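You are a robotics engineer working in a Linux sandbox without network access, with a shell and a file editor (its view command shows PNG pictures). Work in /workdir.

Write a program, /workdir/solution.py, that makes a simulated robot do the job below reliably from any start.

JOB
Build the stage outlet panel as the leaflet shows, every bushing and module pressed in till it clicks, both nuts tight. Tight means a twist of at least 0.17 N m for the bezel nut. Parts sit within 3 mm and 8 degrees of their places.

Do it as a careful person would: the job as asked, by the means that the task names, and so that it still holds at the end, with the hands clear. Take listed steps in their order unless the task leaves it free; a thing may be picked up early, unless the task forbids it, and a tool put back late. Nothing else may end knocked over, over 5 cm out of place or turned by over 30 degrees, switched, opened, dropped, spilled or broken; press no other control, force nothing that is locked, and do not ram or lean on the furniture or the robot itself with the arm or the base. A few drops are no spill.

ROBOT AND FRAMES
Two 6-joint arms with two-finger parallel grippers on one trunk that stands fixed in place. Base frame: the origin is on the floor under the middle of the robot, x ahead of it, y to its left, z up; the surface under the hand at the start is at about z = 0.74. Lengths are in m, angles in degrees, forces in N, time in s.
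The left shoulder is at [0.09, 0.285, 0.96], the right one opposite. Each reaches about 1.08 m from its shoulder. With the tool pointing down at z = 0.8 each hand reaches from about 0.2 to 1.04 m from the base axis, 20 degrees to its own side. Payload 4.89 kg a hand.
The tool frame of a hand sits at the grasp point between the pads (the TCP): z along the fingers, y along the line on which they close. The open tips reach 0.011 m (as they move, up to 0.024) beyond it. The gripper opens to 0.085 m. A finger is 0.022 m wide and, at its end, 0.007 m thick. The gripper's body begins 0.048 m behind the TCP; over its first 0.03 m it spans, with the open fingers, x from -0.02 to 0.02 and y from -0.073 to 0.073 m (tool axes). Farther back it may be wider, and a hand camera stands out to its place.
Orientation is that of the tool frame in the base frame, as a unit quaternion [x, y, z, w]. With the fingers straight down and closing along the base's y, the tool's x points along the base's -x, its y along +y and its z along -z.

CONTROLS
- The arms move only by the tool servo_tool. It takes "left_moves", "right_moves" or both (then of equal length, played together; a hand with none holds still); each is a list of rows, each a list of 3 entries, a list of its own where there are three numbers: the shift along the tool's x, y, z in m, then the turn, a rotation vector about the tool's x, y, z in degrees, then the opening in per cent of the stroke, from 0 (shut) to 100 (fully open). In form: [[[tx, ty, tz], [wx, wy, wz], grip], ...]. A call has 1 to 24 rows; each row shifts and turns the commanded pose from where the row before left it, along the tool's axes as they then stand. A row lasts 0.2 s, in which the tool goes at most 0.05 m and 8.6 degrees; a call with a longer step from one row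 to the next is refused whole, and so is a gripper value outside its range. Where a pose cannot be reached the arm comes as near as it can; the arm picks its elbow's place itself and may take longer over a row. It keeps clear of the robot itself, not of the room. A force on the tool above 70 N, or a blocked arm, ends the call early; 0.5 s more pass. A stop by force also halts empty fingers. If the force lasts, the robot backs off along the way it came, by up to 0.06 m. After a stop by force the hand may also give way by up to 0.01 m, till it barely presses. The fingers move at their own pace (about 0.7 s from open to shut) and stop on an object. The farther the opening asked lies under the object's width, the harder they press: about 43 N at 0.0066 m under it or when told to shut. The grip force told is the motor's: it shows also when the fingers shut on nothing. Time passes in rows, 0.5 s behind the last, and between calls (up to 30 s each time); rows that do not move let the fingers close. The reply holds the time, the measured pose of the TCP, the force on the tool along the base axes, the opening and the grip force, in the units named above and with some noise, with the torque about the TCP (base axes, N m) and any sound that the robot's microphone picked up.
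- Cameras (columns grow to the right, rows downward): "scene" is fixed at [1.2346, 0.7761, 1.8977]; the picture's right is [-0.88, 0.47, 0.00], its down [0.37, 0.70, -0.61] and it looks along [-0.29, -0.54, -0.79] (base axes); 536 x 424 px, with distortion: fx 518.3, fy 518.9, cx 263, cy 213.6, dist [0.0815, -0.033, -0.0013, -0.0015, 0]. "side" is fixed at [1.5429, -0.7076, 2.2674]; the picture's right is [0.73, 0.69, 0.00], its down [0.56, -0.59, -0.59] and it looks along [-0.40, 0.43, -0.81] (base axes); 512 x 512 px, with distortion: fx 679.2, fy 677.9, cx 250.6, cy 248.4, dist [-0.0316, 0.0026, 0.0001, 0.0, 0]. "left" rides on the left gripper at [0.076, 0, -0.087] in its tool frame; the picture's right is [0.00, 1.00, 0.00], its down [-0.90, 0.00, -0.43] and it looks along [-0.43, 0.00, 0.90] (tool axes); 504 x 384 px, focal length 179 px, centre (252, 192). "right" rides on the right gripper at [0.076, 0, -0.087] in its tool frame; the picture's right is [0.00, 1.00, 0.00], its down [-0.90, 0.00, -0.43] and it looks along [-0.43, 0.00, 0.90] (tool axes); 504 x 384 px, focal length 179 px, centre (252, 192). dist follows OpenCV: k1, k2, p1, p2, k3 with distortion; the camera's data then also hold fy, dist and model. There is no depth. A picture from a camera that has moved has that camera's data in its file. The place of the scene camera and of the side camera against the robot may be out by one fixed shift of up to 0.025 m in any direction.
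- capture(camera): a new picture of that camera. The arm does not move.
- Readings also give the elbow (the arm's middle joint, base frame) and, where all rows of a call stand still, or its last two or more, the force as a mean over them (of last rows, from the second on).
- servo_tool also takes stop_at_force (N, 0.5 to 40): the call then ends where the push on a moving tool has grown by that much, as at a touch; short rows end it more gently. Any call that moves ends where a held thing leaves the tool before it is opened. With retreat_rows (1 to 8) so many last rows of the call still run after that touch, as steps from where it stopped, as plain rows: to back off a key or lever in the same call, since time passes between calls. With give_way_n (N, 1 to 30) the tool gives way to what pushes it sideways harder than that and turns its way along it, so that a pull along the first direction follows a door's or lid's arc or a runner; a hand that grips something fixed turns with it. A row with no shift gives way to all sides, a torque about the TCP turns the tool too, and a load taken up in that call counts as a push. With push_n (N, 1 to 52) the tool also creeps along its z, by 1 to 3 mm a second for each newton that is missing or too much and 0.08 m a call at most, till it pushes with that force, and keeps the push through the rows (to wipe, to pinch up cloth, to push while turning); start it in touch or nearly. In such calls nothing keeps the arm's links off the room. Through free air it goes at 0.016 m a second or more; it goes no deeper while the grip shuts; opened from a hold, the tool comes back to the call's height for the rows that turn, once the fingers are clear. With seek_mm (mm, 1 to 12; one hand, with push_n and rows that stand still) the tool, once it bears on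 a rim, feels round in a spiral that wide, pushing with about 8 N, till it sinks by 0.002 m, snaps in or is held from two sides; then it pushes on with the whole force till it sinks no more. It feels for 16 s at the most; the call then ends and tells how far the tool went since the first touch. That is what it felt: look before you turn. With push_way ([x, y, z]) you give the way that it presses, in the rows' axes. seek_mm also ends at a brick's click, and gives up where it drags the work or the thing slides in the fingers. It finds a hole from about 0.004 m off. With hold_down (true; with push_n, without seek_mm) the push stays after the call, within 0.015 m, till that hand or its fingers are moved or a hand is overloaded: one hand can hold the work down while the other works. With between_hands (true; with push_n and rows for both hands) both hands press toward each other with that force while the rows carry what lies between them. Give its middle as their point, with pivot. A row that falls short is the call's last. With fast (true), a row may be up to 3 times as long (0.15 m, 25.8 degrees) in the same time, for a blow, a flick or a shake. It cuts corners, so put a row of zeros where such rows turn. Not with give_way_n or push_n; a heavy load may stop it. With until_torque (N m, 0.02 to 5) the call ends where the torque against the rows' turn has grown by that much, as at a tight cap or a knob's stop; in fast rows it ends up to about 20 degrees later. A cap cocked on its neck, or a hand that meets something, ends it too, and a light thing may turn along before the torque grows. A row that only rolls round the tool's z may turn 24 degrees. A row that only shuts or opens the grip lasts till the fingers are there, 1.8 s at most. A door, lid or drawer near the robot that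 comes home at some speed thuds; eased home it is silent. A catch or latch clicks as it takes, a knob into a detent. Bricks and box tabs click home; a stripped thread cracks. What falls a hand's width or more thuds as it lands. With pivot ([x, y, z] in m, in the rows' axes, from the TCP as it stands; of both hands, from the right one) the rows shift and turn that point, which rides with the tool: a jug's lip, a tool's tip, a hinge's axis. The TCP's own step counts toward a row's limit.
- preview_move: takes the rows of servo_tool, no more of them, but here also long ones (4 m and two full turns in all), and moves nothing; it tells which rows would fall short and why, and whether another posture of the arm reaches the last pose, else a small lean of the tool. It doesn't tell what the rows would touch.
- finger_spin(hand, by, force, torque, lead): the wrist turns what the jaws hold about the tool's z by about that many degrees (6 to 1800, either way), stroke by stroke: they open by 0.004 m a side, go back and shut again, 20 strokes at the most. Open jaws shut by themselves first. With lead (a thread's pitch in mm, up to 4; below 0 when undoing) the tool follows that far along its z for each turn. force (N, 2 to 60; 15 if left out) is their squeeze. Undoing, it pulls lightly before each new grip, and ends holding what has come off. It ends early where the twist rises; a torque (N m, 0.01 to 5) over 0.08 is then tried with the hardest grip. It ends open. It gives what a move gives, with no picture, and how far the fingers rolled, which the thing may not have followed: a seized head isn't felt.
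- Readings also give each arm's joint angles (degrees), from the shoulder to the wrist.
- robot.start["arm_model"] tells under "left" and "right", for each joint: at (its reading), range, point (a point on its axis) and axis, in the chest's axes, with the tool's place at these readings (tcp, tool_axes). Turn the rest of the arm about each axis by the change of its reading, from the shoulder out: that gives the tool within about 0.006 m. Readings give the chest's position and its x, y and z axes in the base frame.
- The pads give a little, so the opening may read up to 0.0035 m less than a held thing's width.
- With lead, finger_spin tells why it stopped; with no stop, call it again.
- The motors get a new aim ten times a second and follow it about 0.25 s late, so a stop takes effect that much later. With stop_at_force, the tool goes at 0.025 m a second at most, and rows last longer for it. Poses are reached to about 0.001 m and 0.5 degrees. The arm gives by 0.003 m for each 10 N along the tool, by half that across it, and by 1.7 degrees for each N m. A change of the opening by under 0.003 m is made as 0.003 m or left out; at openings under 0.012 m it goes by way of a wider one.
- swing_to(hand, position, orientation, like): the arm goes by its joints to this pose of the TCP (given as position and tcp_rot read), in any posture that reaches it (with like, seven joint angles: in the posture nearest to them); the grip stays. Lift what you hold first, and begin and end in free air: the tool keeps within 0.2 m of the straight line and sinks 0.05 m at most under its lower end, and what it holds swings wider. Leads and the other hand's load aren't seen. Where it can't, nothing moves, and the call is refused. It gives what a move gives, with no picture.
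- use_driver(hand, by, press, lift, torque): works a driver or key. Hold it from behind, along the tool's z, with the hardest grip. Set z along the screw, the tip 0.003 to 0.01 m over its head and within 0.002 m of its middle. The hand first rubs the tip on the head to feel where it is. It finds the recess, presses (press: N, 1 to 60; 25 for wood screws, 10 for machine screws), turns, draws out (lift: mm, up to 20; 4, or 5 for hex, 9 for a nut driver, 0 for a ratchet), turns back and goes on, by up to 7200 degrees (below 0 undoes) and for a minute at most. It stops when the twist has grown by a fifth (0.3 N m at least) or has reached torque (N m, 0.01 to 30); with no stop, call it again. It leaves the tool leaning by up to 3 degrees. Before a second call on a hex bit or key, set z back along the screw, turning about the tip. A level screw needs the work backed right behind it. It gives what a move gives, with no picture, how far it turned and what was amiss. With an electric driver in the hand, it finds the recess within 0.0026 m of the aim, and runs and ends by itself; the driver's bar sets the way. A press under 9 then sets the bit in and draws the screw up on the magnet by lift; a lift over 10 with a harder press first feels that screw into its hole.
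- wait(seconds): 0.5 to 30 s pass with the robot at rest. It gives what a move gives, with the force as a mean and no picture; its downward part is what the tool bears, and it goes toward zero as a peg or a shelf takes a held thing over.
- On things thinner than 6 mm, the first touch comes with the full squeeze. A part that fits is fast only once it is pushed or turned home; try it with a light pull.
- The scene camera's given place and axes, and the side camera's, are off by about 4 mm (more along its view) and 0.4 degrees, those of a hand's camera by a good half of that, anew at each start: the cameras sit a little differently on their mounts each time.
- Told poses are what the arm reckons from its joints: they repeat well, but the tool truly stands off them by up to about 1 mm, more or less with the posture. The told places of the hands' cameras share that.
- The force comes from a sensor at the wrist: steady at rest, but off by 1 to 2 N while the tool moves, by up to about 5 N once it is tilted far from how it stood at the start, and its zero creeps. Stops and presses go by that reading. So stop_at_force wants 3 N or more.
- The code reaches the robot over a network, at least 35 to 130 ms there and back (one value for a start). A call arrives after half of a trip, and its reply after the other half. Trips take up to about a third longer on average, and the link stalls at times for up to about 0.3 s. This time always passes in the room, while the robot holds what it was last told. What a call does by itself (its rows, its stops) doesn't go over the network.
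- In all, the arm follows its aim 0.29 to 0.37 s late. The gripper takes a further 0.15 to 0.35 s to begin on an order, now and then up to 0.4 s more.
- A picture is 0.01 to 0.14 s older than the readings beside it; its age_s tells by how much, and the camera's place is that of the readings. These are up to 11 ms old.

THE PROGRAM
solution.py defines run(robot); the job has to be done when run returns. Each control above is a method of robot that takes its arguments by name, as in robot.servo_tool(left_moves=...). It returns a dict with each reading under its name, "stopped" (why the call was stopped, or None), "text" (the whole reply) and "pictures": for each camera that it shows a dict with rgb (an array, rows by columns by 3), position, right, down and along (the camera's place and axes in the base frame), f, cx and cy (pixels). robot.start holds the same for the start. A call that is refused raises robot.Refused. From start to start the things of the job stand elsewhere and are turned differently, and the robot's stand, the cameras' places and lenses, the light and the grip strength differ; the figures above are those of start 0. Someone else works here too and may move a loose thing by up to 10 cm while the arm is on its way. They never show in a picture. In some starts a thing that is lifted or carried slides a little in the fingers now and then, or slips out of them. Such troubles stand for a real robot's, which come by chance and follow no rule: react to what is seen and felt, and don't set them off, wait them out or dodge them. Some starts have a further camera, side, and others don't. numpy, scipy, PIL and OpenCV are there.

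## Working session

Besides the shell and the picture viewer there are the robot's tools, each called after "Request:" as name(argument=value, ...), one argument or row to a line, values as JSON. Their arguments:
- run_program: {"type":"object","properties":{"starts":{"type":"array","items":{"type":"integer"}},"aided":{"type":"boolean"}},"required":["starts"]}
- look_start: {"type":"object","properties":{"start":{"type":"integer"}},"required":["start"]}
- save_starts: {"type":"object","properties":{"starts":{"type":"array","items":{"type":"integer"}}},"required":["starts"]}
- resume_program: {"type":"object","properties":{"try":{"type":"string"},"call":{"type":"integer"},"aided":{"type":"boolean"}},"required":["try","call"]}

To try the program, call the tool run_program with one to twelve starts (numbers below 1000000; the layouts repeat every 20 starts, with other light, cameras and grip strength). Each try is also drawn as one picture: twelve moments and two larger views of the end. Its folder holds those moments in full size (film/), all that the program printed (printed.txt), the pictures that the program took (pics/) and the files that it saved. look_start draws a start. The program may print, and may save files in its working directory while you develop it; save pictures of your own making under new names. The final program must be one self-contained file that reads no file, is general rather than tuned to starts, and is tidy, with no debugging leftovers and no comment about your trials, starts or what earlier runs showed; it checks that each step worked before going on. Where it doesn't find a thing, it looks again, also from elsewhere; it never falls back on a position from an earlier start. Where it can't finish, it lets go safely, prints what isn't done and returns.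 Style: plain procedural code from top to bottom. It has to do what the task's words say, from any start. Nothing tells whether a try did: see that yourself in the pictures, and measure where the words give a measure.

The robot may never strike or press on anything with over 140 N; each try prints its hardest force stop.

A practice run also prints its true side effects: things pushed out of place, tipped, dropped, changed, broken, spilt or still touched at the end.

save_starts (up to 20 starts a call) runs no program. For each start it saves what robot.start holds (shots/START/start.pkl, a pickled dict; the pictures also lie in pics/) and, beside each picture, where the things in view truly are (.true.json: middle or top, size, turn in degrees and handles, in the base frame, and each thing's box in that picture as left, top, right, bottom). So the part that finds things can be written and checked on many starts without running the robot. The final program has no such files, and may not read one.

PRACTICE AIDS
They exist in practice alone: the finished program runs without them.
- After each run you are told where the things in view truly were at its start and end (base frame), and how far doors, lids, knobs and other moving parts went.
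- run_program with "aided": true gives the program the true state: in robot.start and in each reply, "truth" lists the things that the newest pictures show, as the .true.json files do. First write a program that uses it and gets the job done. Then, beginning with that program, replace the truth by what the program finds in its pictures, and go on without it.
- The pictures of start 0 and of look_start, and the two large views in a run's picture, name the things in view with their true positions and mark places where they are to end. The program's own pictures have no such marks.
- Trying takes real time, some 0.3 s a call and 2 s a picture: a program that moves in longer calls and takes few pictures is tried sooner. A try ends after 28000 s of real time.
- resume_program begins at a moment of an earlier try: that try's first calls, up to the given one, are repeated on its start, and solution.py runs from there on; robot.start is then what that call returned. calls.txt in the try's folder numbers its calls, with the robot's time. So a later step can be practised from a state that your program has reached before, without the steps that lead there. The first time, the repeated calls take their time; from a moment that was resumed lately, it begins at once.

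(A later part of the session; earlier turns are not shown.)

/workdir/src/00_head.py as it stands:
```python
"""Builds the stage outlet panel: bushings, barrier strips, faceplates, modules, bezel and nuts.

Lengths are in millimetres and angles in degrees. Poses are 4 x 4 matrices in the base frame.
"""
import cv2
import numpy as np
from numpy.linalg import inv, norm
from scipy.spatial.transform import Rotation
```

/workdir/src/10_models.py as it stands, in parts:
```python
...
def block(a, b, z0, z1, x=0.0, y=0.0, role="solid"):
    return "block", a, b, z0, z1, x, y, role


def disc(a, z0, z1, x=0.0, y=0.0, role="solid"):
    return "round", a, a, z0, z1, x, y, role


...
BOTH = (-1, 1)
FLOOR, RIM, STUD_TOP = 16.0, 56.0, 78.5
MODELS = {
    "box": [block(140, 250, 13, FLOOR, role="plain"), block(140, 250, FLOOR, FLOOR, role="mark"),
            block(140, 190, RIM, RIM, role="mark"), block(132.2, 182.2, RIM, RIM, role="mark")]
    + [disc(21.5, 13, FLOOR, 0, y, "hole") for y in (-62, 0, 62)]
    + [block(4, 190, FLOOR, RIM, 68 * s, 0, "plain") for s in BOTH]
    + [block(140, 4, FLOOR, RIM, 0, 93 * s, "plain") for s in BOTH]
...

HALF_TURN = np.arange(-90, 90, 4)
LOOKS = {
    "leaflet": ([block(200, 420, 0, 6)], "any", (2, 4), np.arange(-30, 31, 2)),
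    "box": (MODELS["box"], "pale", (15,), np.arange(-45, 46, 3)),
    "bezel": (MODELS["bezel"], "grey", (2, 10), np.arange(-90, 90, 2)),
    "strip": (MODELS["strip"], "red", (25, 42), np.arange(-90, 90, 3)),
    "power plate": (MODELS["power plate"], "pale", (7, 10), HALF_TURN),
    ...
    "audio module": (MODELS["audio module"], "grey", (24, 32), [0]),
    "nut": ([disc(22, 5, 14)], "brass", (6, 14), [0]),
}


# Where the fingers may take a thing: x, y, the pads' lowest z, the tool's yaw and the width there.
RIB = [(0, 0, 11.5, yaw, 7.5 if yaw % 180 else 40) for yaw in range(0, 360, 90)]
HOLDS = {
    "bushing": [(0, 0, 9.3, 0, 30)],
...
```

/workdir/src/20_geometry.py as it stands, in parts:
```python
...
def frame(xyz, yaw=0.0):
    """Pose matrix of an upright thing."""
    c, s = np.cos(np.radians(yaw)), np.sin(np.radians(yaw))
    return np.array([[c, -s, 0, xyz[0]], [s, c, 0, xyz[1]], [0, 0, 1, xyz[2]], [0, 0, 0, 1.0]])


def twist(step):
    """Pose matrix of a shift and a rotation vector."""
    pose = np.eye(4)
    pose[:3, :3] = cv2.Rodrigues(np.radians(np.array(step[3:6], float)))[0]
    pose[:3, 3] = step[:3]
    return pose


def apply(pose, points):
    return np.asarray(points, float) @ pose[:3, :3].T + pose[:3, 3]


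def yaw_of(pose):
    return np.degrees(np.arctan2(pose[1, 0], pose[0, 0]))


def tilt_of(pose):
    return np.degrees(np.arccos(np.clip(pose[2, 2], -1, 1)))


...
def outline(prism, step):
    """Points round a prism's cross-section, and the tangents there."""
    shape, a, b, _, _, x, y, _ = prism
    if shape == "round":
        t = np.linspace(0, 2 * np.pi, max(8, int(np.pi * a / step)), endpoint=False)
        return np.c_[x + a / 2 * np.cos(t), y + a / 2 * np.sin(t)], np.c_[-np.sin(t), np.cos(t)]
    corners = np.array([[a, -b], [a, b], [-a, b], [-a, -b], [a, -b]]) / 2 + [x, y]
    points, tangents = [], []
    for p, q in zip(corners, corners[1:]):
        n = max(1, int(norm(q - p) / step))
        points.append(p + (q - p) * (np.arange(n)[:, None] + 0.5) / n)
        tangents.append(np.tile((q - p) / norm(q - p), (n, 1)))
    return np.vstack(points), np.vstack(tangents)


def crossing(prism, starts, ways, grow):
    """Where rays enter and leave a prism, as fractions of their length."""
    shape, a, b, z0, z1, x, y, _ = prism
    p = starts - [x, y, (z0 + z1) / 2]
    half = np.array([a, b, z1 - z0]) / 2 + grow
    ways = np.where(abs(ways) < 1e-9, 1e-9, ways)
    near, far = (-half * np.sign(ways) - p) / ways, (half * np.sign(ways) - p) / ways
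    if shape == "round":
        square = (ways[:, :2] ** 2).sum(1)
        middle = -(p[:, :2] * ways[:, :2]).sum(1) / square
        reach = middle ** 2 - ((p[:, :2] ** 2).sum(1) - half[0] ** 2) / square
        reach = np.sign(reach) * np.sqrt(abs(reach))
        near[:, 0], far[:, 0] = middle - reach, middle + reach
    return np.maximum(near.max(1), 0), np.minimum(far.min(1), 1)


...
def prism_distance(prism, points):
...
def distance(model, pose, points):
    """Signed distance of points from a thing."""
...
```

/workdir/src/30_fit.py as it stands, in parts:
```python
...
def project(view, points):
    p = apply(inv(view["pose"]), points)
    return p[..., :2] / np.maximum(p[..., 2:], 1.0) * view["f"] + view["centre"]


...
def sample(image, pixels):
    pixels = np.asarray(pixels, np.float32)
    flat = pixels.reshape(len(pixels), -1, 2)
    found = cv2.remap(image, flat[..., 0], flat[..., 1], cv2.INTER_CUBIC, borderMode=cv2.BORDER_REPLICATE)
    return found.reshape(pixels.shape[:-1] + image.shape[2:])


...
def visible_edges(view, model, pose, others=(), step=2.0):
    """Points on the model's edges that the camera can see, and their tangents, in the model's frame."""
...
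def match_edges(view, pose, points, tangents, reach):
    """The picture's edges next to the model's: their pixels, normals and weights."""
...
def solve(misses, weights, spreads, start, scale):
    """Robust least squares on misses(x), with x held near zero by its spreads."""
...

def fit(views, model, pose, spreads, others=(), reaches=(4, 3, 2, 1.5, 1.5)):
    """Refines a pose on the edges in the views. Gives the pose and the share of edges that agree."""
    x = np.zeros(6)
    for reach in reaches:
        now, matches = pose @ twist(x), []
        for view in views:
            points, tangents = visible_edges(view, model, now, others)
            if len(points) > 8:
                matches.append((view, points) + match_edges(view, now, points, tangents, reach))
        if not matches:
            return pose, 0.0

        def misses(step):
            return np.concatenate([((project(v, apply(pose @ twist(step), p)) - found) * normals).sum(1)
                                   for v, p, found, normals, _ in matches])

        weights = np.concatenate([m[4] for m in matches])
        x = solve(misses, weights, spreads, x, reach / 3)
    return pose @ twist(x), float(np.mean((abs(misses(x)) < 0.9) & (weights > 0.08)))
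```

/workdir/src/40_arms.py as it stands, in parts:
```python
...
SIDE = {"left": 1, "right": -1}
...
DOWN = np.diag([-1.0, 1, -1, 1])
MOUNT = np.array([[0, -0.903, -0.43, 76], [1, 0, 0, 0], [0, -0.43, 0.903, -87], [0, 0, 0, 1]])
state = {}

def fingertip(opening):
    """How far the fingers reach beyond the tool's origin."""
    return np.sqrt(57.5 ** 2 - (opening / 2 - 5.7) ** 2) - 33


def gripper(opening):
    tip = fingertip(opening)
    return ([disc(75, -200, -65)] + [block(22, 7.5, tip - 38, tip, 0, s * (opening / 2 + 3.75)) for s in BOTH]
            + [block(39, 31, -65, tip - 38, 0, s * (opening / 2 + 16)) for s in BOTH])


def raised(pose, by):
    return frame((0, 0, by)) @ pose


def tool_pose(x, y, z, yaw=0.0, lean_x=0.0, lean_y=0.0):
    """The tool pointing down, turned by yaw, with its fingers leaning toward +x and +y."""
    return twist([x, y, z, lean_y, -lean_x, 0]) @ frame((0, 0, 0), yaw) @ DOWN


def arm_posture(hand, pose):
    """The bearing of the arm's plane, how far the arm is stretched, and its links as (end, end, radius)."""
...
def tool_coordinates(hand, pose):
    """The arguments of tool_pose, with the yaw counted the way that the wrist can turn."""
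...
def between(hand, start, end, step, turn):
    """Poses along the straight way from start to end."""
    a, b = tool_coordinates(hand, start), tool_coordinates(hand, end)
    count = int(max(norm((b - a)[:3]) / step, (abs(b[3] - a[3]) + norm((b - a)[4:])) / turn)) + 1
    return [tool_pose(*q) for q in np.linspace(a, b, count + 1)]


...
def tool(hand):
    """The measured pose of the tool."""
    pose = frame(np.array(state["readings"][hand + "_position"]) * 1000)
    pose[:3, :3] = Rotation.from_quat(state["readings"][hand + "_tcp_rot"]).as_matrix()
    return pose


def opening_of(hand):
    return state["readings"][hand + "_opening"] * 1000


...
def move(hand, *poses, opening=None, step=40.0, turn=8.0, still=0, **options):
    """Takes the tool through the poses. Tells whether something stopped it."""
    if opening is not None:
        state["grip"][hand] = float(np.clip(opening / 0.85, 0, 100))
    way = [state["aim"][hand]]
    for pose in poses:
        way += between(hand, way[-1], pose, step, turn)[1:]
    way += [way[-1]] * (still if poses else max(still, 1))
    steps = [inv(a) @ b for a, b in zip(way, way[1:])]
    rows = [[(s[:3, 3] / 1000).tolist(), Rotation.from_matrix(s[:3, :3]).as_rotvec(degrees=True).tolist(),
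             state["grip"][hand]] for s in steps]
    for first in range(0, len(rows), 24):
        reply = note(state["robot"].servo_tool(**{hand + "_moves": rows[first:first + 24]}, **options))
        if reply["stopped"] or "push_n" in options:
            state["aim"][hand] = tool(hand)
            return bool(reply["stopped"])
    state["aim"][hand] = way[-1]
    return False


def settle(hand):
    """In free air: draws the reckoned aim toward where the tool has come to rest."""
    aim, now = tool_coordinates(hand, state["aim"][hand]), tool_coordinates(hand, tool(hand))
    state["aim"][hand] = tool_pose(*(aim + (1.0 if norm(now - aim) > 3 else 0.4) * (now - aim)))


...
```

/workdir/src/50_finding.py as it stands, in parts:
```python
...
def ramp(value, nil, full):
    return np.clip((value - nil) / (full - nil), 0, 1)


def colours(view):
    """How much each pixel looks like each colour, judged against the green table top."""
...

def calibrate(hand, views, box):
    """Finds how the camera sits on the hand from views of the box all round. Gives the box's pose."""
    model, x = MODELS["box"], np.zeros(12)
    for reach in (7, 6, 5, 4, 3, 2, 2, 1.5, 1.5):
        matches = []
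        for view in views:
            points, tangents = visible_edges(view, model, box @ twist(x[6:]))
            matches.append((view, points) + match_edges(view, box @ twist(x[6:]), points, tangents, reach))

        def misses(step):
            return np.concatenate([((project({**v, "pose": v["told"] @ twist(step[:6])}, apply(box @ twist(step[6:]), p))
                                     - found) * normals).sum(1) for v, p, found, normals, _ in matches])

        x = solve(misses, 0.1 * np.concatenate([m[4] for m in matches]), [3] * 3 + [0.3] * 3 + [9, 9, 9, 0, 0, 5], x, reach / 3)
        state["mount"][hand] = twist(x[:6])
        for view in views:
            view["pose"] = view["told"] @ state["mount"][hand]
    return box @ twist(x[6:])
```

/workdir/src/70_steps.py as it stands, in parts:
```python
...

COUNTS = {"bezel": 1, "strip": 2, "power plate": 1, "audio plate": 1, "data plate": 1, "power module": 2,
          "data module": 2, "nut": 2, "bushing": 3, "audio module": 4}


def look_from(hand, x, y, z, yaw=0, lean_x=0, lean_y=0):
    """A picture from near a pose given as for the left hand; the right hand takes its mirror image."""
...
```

```bash
cd /workdir && cp -r src src_v1 && grep -h -o "stopped in.*" runs/012_start4/log.txt | cut -c1-300 | head -2; python3 - <<'E'
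import re
def sub(p,a,b):
    s=open(p).read(); assert a in s,(p,a); open(p,'w').write(s.replace(a,b))
p='src/10_models.py'
sub(p,'''    "nut": ([disc(22, 5, 14)], "brass", (6, 14), [0]),
''','''    "nut": ([disc(22, 5, 14)], "brass", (6, 14), [0]),
''')
sub(p,'''

HALF_TURN =''','''COUNTS = {"bezel": 1, "strip": 2, "power plate": 1, "audio plate": 1, "data plate": 1, "power module": 2,
          "data module": 2, "nut": 2, "bushing": 3, "audio module": 4}

# How things look from above: the shape, the colour, two heights within it and the yaws to try.
HALF_TURN =''')
s=open(p).read(); a=s.index('\n\n# Where the fingers may take')
s=s[:a]+'''# The marks that tell which way a module faces, and whether they are lighter or darker than the face.
MARKS = {
    "power module": (-1, MODELS["power module"][2:]),
    "data module": (-1, [block(6, 12.3, 0, 40, 0.5), block(3, 5, 0, 40, 4.5)]),
    "audio module": (1, [disc(2.7, 0, 40, x, y) for x, y in ((-1.5, -3.8), (-1.5, 3.8), (3.8, 0))]),
}
# Where the fingers may take an upright thing: x, y, the pads' lowest z, the tool's yaw and the width there.
PLATE_HOLDS = ([(0, 0, 11.5, yaw, 7.5 if yaw % 180 else 40) for yaw in range(0, 360, 90)]
               + [(x, 0, 2, yaw, 60) for x in (-55, 55) for yaw in (0, 180)])
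HOLDS = {
    "bushing": [(0, 0, 9.3, 0, 30)],
    "strip": [(0, 0, 22, yaw, 3) for yaw in (0, 180)],
    "power plate": PLATE_HOLDS, "audio plate": PLATE_HOLDS, "data plate": PLATE_HOLDS,
    "power module": [(0, 0, 23.3, yaw, 38) for yaw in range(0, 360, 90)],
    "audio module": [(0, 0, 23.3, yaw, 25) for yaw in range(0, 360, 15)],
    "data module": [(0, 0, 23.3, yaw, 27 if yaw % 180 else 23) for yaw in range(0, 360, 90)],
    "bezel": [(x, 0, 1.5, yaw, 18) for x in (-69, 69) for yaw in (90, 270)],
    "nut": [(0, 0, 4.5, 0, 22)],
}
# The turns that leave a thing as it was.
ALIKE = {"bushing": range(0, 360, 15), "nut": range(0, 360, 15), "strip": (0, 180)}
# The tilts at which a small thing can come to rest after a fall; the first is on its side.
TUMBLES = {"bushing": (90, 58, 180), "nut": (90, 47, 180), "power module": (81, 180), "audio module": (82, 180),
           "data module": (82, 180)}
# How far a thing goes into its place from the first touch.
DEPTHS = {"bushing": 8, "strip": 32, "power plate": 6, "audio plate": 6, "data plate": 6, "power module": 22,
          "audio module": 22, "data module": 22, "bezel": 19, "nut": 3.5}
CLICKING = ("bushing", "power module", "audio module", "data module")
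# A nut's way down its stud, the thread's pitch and the torque in N m to tighten it with.
THREAD, PITCH, TORQUE = 6.0, 1.0, 0.26


'''
open(p,'w').write(s)

p='src/20_geometry.py'
sub(p,'''def apply(pose''','''def turned(yaw):
    return frame((0, 0, 0), yaw)


def raised(pose, by):
    return frame((0, 0, by)) @ pose


def apply(pose''')
sub(p,'''def crossing(''','''def corners(prism):
    if prism[0] == "round":
        return outline(prism, prism[1] / 7)[0]
    return np.array([[1, -1], [1, 1], [-1, 1], [-1, -1]]) * prism[1:3] / 2 + prism[5:7]


def skin(model, step):
    """Points over a model's surface, for checking what it would touch."""
    points = []
    for prism in model:
        if prism[7] in ("solid", "plain"):
            ring = outline(prism, step if max(prism[1:3]) < 30 else 2 * step)[0]
            if prism[0] == "block":
                ring = np.vstack([ring, corners(prism)])
            for z in np.linspace(prism[3], prism[4], 2 + min(5, int((prism[4] - prism[3]) / 6))):
                points.append(np.c_[ring, np.full(len(ring), z)])
    return np.vstack(points)


def middle_of(model, pose):
    return apply(pose, [0, 0, max(prism[4] for prism in model) / 2])


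def crossing(''')
sub(p,'''    corners = np.array([[a, -b], [a, b], [-a, b], [-a, -b], [a, -b]]) / 2 + [x, y]
    points, tangents = [], []
    for p, q in zip(corners, corners[1:]):''','''    points, tangents = [], []
    for p, q in zip(corners(prism), np.roll(corners(prism), -1, axis=0)):''')

p='src/30_fit.py'
s=open(p).read(); a=s.index('def fit(')
s=s[:a]+'''def fit(views, model, pose, spreads, others=(), axes=None):
    """Refines a pose on the edges in the views. Gives the pose and the share of edges that agree.

    The spreads tell how far it may shift along and turn about the axes, which are level if none are given.
    """
    if axes is None:
        axes = frame(middle_of(model, pose), yaw_of(pose))
    x, local = np.zeros(6), inv(axes) @ pose
    for reach in (4, 3, 2, 1.5, 1.5):
        now, matches = axes @ twist(x) @ local, []
        for view in views:
            points, tangents = visible_edges(view, model, now, others)
            if len(points) > 8:
                matches.append((view, points) + match_edges(view, now, points, tangents, reach))
        if not matches:
            return pose, 0.0

        def misses(step):
            return np.concatenate([((project(v, apply(axes @ twist(step) @ local, p)) - found) * normals).sum(1)
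                                   for v, p, found, normals, _ in matches])

        weights = np.concatenate([m[4] for m in matches])
        x = solve(misses, weights, spreads, x, reach / 3)
    return axes @ twist(x) @ local, float(np.mean((abs(misses(x)) < 0.9) & (weights > 0.08)))


'''
open(p,'w').write(s)

p='src/40_arms.py'
sub(p,'''            + [block(39, 31, -65, tip - 38, 0, s * (opening / 2 + 16)) for s in BOTH])


def raised(pose, by):
    return frame((0, 0, by)) @ pose
''','''            + [block(15, 3, tip - 38, tip - 6.5, 0, s * (opening / 2 + 9)) for s in BOTH]
            + [block(39, 31, -65, tip - 38, 0, s * (opening / 2 + 16)) for s in BOTH])


def hand_skin(opening):
    """Points over the gripper, its camera and the sloping backs of its fingers."""
    backs = [(x, s * (opening / 2 + 7.3 + up / 2), fingertip(opening) - up)
             for x in (-7.5, 0, 7.5) for s in BOTH for up in np.geomspace(7, 80, 20)]
    return np.vstack([skin(gripper(opening) + [block(36, 42, -110, -76, 78)], 4.0), backs])
''')
sub(p,'@ frame((0, 0, 0), yaw) @ DOWN','@ turned(yaw) @ DOWN')
sub(p,'MOUNT = np.array([[0, -0.903, -0.43, 76], [1, 0, 0, 0], [0, -0.43, 0.903, -87], [0, 0, 0, 1]])\n','')
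sub(p,'''        if reply["stopped"] or "push_n" in options:
            state["aim"][hand] = tool(hand)
            return bool(reply["stopped"])
    state["aim"][hand] = way[-1]
    return False
''','''        if reply["stopped"] or "out of reach" in reply["text"]:
            state["aim"][hand] = tool(hand)
            if state["held"] and "left the tool" in reply["text"]:
                lose(hand)
            return True
    state["aim"][hand] = way[-1]
    return False


def lose(hand):
    """Notes where the held thing has slipped out, and breaks off what the hand was doing."""
    thing, state["held"] = state["held"], None
    thing["pose"], thing["astray"] = tool(hand) @ thing["in hand"], True
    raise RuntimeError("the %s slipped out of the fingers" % thing["kind"])
''')

p='src/50_finding.py'
sub(p,'''            matches.append((view, points) + match_edges(view, box @ twist(x[6:]), points, tangents, reach))
''','''            if len(points) > 8:
                matches.append((view, points) + match_edges(view, box @ twist(x[6:]), points, tangents, reach))
''')
sub(p,'''def calibrate(''','''def silhouette(view, model, pose):
    """The pixels that a thing takes up."""
    mask = np.zeros(view["rgb"].shape[:2], np.uint8)
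    for prism in model:
        ring = corners(prism)
        ends = np.float32(project(view, apply(pose, [np.c_[ring, np.full(len(ring), z)] for z in prism[3:5]])))
        if prism[7] == "hole":
            ends = cv2.intersectConvexConvex(ends[0], ends[1])[1]
        if prism[7] != "mark" and ends is not None:
            hull = cv2.convexHull(np.int32(16 * np.clip(ends.reshape(-1, 2), -20000, 20000)))
            cv2.fillConvexPoly(mask, hull, int(prism[7] != "hole"), shift=4)
    return mask


def singled_out(view, thing):
    """The view, without the known things that could be taken for this one."""
    colour, free = LOOKS[thing["kind"]][1], colours(view)["free"].copy()
    for other in state["things"]:
        shade = LOOKS[other["kind"]][1] if other["kind"] in LOOKS else "any"
        if other is not thing and (shade in (colour, "any") or {shade, colour} in ({"grey", "dark"}, {"grey", "pale"})):
            if colour in ("brass", "red") or other["kind"] != "rack":
                free[cv2.dilate(silhouette(view, MODELS[other["kind"]], other["pose"]), np.ones((3, 3))) > 0] = 0
    return {**view, "told apart": free, "colours": {"free": colours(view)["free"], colour: free * colours(view)[colour]}}


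def likeness(views, kind, pose):
    """How much more of its colour singled-out views show within a thing's outline than just outside it."""
    sums = np.zeros(4)
    for view in views:
        mask = silhouette(view, MODELS[kind], pose)
        x, y, width, height = cv2.boundingRect(mask)
        part = np.s_[max(0, y - 4):y + height + 4, max(0, x - 4):x + width + 4]
        inside, colour, clear = mask[part] > 0, view["colours"][LOOKS[kind][1]][part], view["told apart"][part]
        outside = cv2.dilate(mask[part], np.ones((9, 9))) > mask[part]
        sums += colour[inside].sum(), (0.1 + 0.9 * clear[inside]).sum(), colour[outside].sum(), clear[outside].sum()
    return sums[0] / (sums[1] + 1) - sums[2] / (sums[3] + 1)


def climb(views, kind, pose, freedoms, steps):
    """Shifts and turns a pose for as long as that makes it more like the pictures. Gives (likeness, pose)."""
    best, lever = likeness(views, kind, pose), max(MODELS[kind][0][1:3]) / 2
    for step in steps:
        for change in np.tile(np.diag([1, 1, 1] + [45 / lever] * 3)[:freedoms], (2, 1)):
            for sign in BOTH:
                for _ in range(6):
                    pivot = frame(middle_of(MODELS[kind], pose))
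                    moved = pivot @ twist(sign * step * change) @ inv(pivot) @ pose
                    score = likeness(views, kind, moved)
                    if score <= best:
                        break
                    best, pose = score, moved
    return best, pose


def recognise(views, thing, seed):
    """Finds how a thing lies near a rough pose, whichever way it has fallen. Gives (score up to 2, pose)."""
    kind, model = thing["kind"], MODELS[thing["kind"]]
    guesses, found = [], []
    for tilt in (0,) + TUMBLES.get(kind, (45, 90) if kind == "strip" else (15, 30)):
        for roll in (0,) if model[0][0] == "round" or not tilt else (0, 90):
            for yaw in range(0, 360, 20 if kind in TUMBLES else 90) if tilt % 180 or model[0][0] == "block" else (0,):
                turn = turned(yaw_of(seed) + yaw) @ twist([0, 0, 0, 0, tilt, 0]) @ turned(roll)
                guesses.append(climb(views, kind, frame(middle_of(model, seed) - middle_of(model, turn)) @ turn, 3, [3]))
    for _, pose in sorted(guesses, key=lambda guess: -guess[0])[:8]:
        for start in (pose, climb(views, kind, pose, 6, [3, 1.5])[1]):
            for spread in (3, 1):
                start, share = fit(views, model, start, [spread] * 3 + [2 * spread] * 3, around(thing))
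            resting = -4 < room(apply(start, skin(model, 4.0)), thing) < 4
            found.append((share + likeness(views, kind, start) if resting else 0.0, start))
    return max(found, key=lambda option: option[0])


def read_face(view, kind, pose):
    """Turns a module's pose to agree with the marks on its face."""
    sign, marks = MARKS[kind]
    steps = np.arange(-12, 12.1, 0.25)
    grid = np.dstack([*np.meshgrid(steps, steps, indexing="ij"), np.full((len(steps),) * 2, 32.5)])
    channel = view["rgb"][..., 2 if kind == "data module" else 0].astype(np.float32)
    face, grid = sample(channel, project(view, apply(pose, grid))), grid[6:-6, 6:-6]
    radius = 7 if kind == "audio module" else 10.5
    within = np.float32(ramp(norm(grid[..., :2], axis=2), radius + 0.5, radius - 0.5))
    turns, scores = np.arange(-180, 180, {"audio module": 1, "power module": 90, "data module": 180}[kind]), []
    for turn in turns:
        points = apply(turned(-turn), grid.reshape(-1, 3))
        drawn = np.max([ramp(prism_distance(mark, points), 0.7, -0.7) for mark in marks], axis=0).reshape(within.shape)
        drawn = (drawn - np.average(drawn, weights=within)) * within
        scores.append(cv2.matchTemplate(face, np.float32(sign * drawn / norm(drawn)), cv2.TM_CCORR).max())
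    return pose @ turned(turns[np.argmax(scores)])


def calibrate(''')
E
cat > src/60_planning.py <<'E'
# ------------------------------------------------------------------ planning

def things(kind):
    return [thing for thing in state["things"] if thing["kind"] == kind]


def loose():
    """The parts that are neither built in nor in the hand."""
    return [t for t in state["things"] if t["kind"] in COUNTS and not t.get("placed") and t is not state["held"]]


def around(thing):
    """The models and poses of the things near one."""
    return [(MODELS[t["kind"]], t["pose"]) for t in state["things"]
            if t is not thing and norm(t["pose"][:3, 3] - thing["pose"][:3, 3]) < 200]


def room(points, skip=None):
    """How far the points keep from the table and from everything known on it, up to 30."""
    gap = min(30, points[:, 2].min() - state["table"])
    for thing in state["things"]:
        if thing is not skip:
            model = MODELS[thing["kind"]]
            local = apply(inv(thing["pose"]), points)
            bounds = np.max([[abs(p[5]) + p[1] / 2, abs(p[6]) + p[2] / 2, p[4]] for p in model], axis=0) + max(gap, 0)
            near = (abs(local[:, :2]) < bounds[:2]).all(1) & (local[:, 2] < bounds[2])
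            if near.any():
                gap = min(gap, distance(model, thing["pose"], points[near]).min())
    return gap


def strain(hand, pose):
    """How awkward a pose is for the arm; infinite where it is out of reach or too near the leaflet."""
    bearing, stretch, links = arm_posture(hand, pose)
    turn = abs(tool_coordinates(hand, pose)[3] - bearing)
    if stretch > 808 or turn > 165 or min(b[2] - radius for _, b, radius in links) < state["table"] + 70:
        return np.inf
    gap = 99
    for leaflet in things("leaflet"):
        points = np.linspace([link[0] for link in links], [link[1] for link in links], 20)
        gaps = distance(MODELS["leaflet"], leaflet["pose"], points.reshape(-1, 3)).reshape(20, -1)
        gap = (gaps - [link[2] for link in links]).min()
    return np.inf if gap < 42 else 2 * ramp(stretch, 760, 808) + 3 * ramp(gap, 90, 42) + ramp(turn, 60, 165)


def has_tumbled(kind, pose):
    return kind in TUMBLES and tilt_of(pose) > 15


def holds(kind, pose):
    """The ways to hold a thing that lies in a pose, as (the tool's pose in the thing's frame, width)."""
    found, head = [], MODELS[kind][0]
    for x, y, z, yaw, width in HOLDS[kind]:
        if has_tumbled(kind, pose):
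            options = [((head[3] + head[4]) / 2, pitch, shift, 3 if abs(pitch) < 120 else 0)
                       for pitch in range(-180, 180, 9) for shift in (0, -6, 6)]
        else:
            # A pitched pad reaches lowest at one corner, so that corner is brought nearer to the middle.
            shifts = {pitch: np.clip(pitch / 4, -5, 5) for pitch in (0, 8, -8, 15, -15, 22, -22, 30, -30, 38, -38, 46, -46)}
            options = [(z + (11 - abs(shift)) * np.sin(np.radians(abs(pitch))), pitch, shift, 0)
                       for pitch, shift in shifts.items()]
        for level, pitch, shift, depth in options:
            pad = frame((-shift, 0, depth - fingertip(width)))
            found.append((frame((x, y, level), yaw) @ tool_pose(0, 0, 0, 0, pitch) @ pad, width))
    return found


def hold_cost(hand, thing, pose, hold):
    """The cost of a hold on a thing that lies in a pose, and the best of the poses that are alike."""
    grasp, width = hold
    key = hand, id(thing), pose.tobytes(), grasp.tobytes()
    if key not in state["costs"]:
        best = np.inf, pose
        for turn in ALIKE.get(thing["kind"], [0]):
            at = pose @ turned(turn) @ grasp
            if at[2, 2] > -0.45 or abs(at[2, 1]) > 0.6:
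                continue
            cost = (180 - tilt_of(at)) / 15 + 10 * abs(at[2, 1]) + 2 * (width > 50) + strain(hand, at) / 2
            if cost < best[0]:
                cost += strain(hand, raised(at, max(30, state["table"] + STUD_TOP + 15 - pose[2, 3]))) / 2
            if cost < best[0]:
                points = apply(raised(at, 3), hand_skin(width + 5))
                gap = room(points, thing)
                cost += np.inf if gap < 1 or points[:, 2].min() < state["table"] + 3 else 4 * ramp(gap, 4, 1)
            if cost < best[0]:
                best = cost, pose @ turned(turn)
        state["costs"][key] = best
    return state["costs"][key]


def plan_carry(thing, start, end, upright=False, bound=np.inf):
    """The best hand and hold to take a thing from one pose to another, if any costs less than the bound."""
    best = {"cost": np.inf}
    for hold in holds(thing["kind"], start):
        for hand in SIDE:
            lean = sum(180 - tilt_of(pose @ hold[0]) for pose in (start, end) if tilt_of(pose) < 5)
            if lean / 15 < bound and not (upright and lean > 5):
                early, here = hold_cost(hand, thing, start, hold)
                if early < bound:
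                    late, there = hold_cost(hand, thing, end, hold)
                    if early + late < bound:
                        bound = early + late
                        best = {"cost": bound, "hand": hand, "hold": hold, "start": here, "end": there}
    return best


def resting(thing, spot, turn):
    """The pose of a thing that lies on the table, turned as given, with its middle at a spot."""
    points = apply(turn, skin(MODELS[thing["kind"]], 2.0))
    return frame([*(spot - middle_of(MODELS[thing["kind"]], turn)[:2]), state["table"] - points[:, 2].min()]) @ turn


def free_spots(thing):
    """Places on the table where a thing can be set down, the handiest first."""
    box, half = things("box")[0]["pose"][:2, 3], np.array(MODELS[thing["kind"]][0][1:3]) / 2
    others = np.vstack([apply(t["pose"], skin(MODELS[t["kind"]], 8.0)) for t in state["things"] if t is not thing])
    others = others[others[:, 2] < state["table"] + 60, :2]
    spots = [box + (x, y) for x in range(-180, 60, 30) for y in range(-400, 401, 40)]
    spots = [spot for spot in spots if (abs(others - spot) - np.maximum(half, 20)).max(1).min() > 18
             and is_vacant(thing["kind"], frame((*spot, state["table"])), thing)]
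    return sorted(spots, key=lambda spot: norm(spot - thing["pose"][:2, 3]) + 2 * norm(spot - box))[:40:2]


def is_vacant(kind, pose, skip=None):
    """Whether no other known thing takes up that part of the table."""
    points = apply(pose, skin(MODELS[kind][:1], 5.0) * [0.7, 0.7, 1])
    for other in state["things"]:
        if other is not skip:
            prism = MODELS[other["kind"]][0]
            flat = frame(other["pose"][:3, 3], yaw_of(other["pose"]))
            if prism_distance(prism[:3] + (-99, 199) + prism[5:], apply(inv(flat), points)).min() < 0:
                return False
    return True


def plan_righting(thing):
    """A carry that stands a tumbled thing up, or else lays it where that can be done."""
    start, best = thing["pose"], {"cost": np.inf}
    side = twist([0, 0, 0, 0, -TUMBLES[thing["kind"]][0], 0])
    rolls = [0] if thing["kind"] in ALIKE else range(0, 360, 90)
    for turns in ([turned(roll + yaw) for roll in rolls for yaw in (0, 30, 60)],
                  [turned(yaw) @ side @ turned(roll) for roll in rolls for yaw in (0, 180)],
                  [turned(yaw) @ start for yaw in range(0, 360, 60)]):
        for spot in free_spots(thing):
            for turn in turns:
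                carry = plan_carry(thing, start, resting(thing, spot, turn), bound=best["cost"] - 0.5)
                best = min(best, carry, key=lambda option: option["cost"])
            if best["cost"] < 12:
                break
        if best["cost"] < np.inf:
            break
    return best


def plan(thing, goal):
    """The next carry on a thing's way to its goal, and whether it ends there."""
    if has_tumbled(thing["kind"], thing["pose"]):
        return plan_righting(thing), False
    upright = thing["kind"] == "nut"
    best = direct = plan_carry(thing, thing["pose"], goal, upright)
    cost = direct["cost"]
    for spot in free_spots(thing) if cost > 10 else []:
        stop = resting(thing, spot, turned(yaw_of(goal)))
        first = plan_carry(thing, thing["pose"], stop, bound=cost - 2)
        if first["cost"] < np.inf:
            rest = plan_carry(thing, stop, goal, upright, cost - 2 - first["cost"])["cost"]
            if first["cost"] + 2 + min(rest, 100) < cost:
                best, cost = first, first["cost"] + 2 + min(rest, 100)
    return best, best is direct


def skyline(margin):
    """A map in steps of 4 of how high the things on the table stand, each grown by the margin."""
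    heights = np.full((400, 500), state["table"] + margin)
    for thing in state["things"]:
        for prism in MODELS[thing["kind"]] if thing is not state["held"] else []:
            if prism[7] in ("solid", "plain"):
                cells = cells_of(apply(thing["pose"], skin([prism], 20.0)))
                low, high = np.maximum(np.min(cells, axis=1) - 8, 0), np.minimum(np.max(cells, axis=1) + 9, heights.shape)
                i, j = np.mgrid[low[0]:high[0], low[1]:high[1]].reshape(2, -1)
                tops = apply(inv(thing["pose"]), np.c_[4 * i, 4 * j - 1000, np.full(len(i), 1500)])
                enter, leave = crossing(prism, tops, np.tile(-1500 * thing["pose"][2, :3], (len(i), 1)), margin)
                heights[i, j] = np.maximum(heights[i, j], np.where(enter < leave, 1500 * (1 - enter), 0))
    return heights


def cells_of(points):
    return tuple(np.clip(np.rint((points[:, :2] + [0, 1000]) / 4).astype(int), 0, (399, 499)).T)


def route(hand, stations, points, heights):
    """Poses through the stations that clear the skyline: low with a thing in the hand, else in one arch."""
    step, turn = (12, 5) if state["held"] else (25, 8)
    poses = stations[:1] + [pose for a, b in zip(stations, stations[1:]) for pose in between(hand, a, b, step, turn)[1:]]
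    own = np.array([pose[2, 3] for pose in poses])
    levels = own + [(heights[cells_of(p)] - p[:, 2]).max() for p in (apply(pose, points) for pose in poses)]
    if state["held"]:
        levels = grey_closing(grey_dilation(levels, 3), 7)
    else:
        levels = np.maximum(own, grey_dilation(levels, 3))
        levels = np.minimum(np.maximum.accumulate(levels), np.maximum.accumulate(levels[::-1])[::-1])
    for floor in state["table"] + np.arange(0, 400, 15):
        way = [raised(pose, max(level, floor) - pose[2, 3]) for pose, level in zip(poses, levels)]
        if floor > levels.min() - 15 and all(strain(hand, pose) < np.inf for pose in way[1:-1]):
            return way
    return None


def travel(hand, goal, opening=None):
    """Takes the tool to a pose clear of everything on the table, with the other arm out of the way."""
    if state["active"] not in (hand, None):
        park(state["active"])
    state["active"] = hand
    start, held = state["aim"][hand], state["held"]
    points = np.vstack([hand_skin(opening_of(hand)), hand_skin(opening or opening_of(hand))])
    span, detours = goal[:3, 3] - start[:3, 3], [[]]
    heights = skyline(min(10 if held else 16, 3 + 0.15 * norm(span[:2]) + 20 * norm(goal[:3, :3] - start[:3, :3])))
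    if held:
        points = np.vstack([points, apply(held["in hand"], skin(MODELS[held["kind"]], 4.0))])
        half = (tool_coordinates(hand, start) + tool_coordinates(hand, goal)) / 2
        detours += [[tool_pose(*(half + np.r_[along * span[:2] + aside * span[1::-1] * [1, -1], 0, 0, 0, 0]))]
                    for along in (-0.2, 0.1, 0.4) for aside in (-0.5, -0.3, -0.15, 0.15, 0.3, 0.5) if norm(span[:2]) > 60]
    ways = [way for way in (route(hand, [start, *via, goal], points, heights) for via in detours) if way]
    if ways:
        way = min(ways, key=lambda way: sum(15 + apply(pose, points)[:, 2].min() - state["table"] for pose in way))
    else:
        way = route(hand, [start, tool_pose(790, 220 * SIDE[hand], max(start[2, 3], goal[2, 3])), goal], points, heights)
    if not way:
        raise RuntimeError("the %s arm has no clear way" % hand)
    stopped = move(hand, *way, goal, opening=opening, step=20 if held else 45, still=2)
    settle(hand)
    if stopped or norm(tool(hand)[:3, 3] - goal[:3, 3]) > 6:
        raise RuntimeError("the %s arm did not get where it was sent" % hand)


def park(hand):
    state["active"] = hand
    travel(hand, tool_pose(700, 450 * SIDE[hand], 1060))
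    state["active"] = None


E
sed -i 's/^from scipy.spatial/from scipy.ndimage import grey_closing, grey_dilation\nfrom scipy.spatial/' src/00_head.py
```

```text
stopped in row 4 (right hand): the force on the tool changed by as much as was asked; the commanded pose now lies on the row's line, as far along as the tool got 
```

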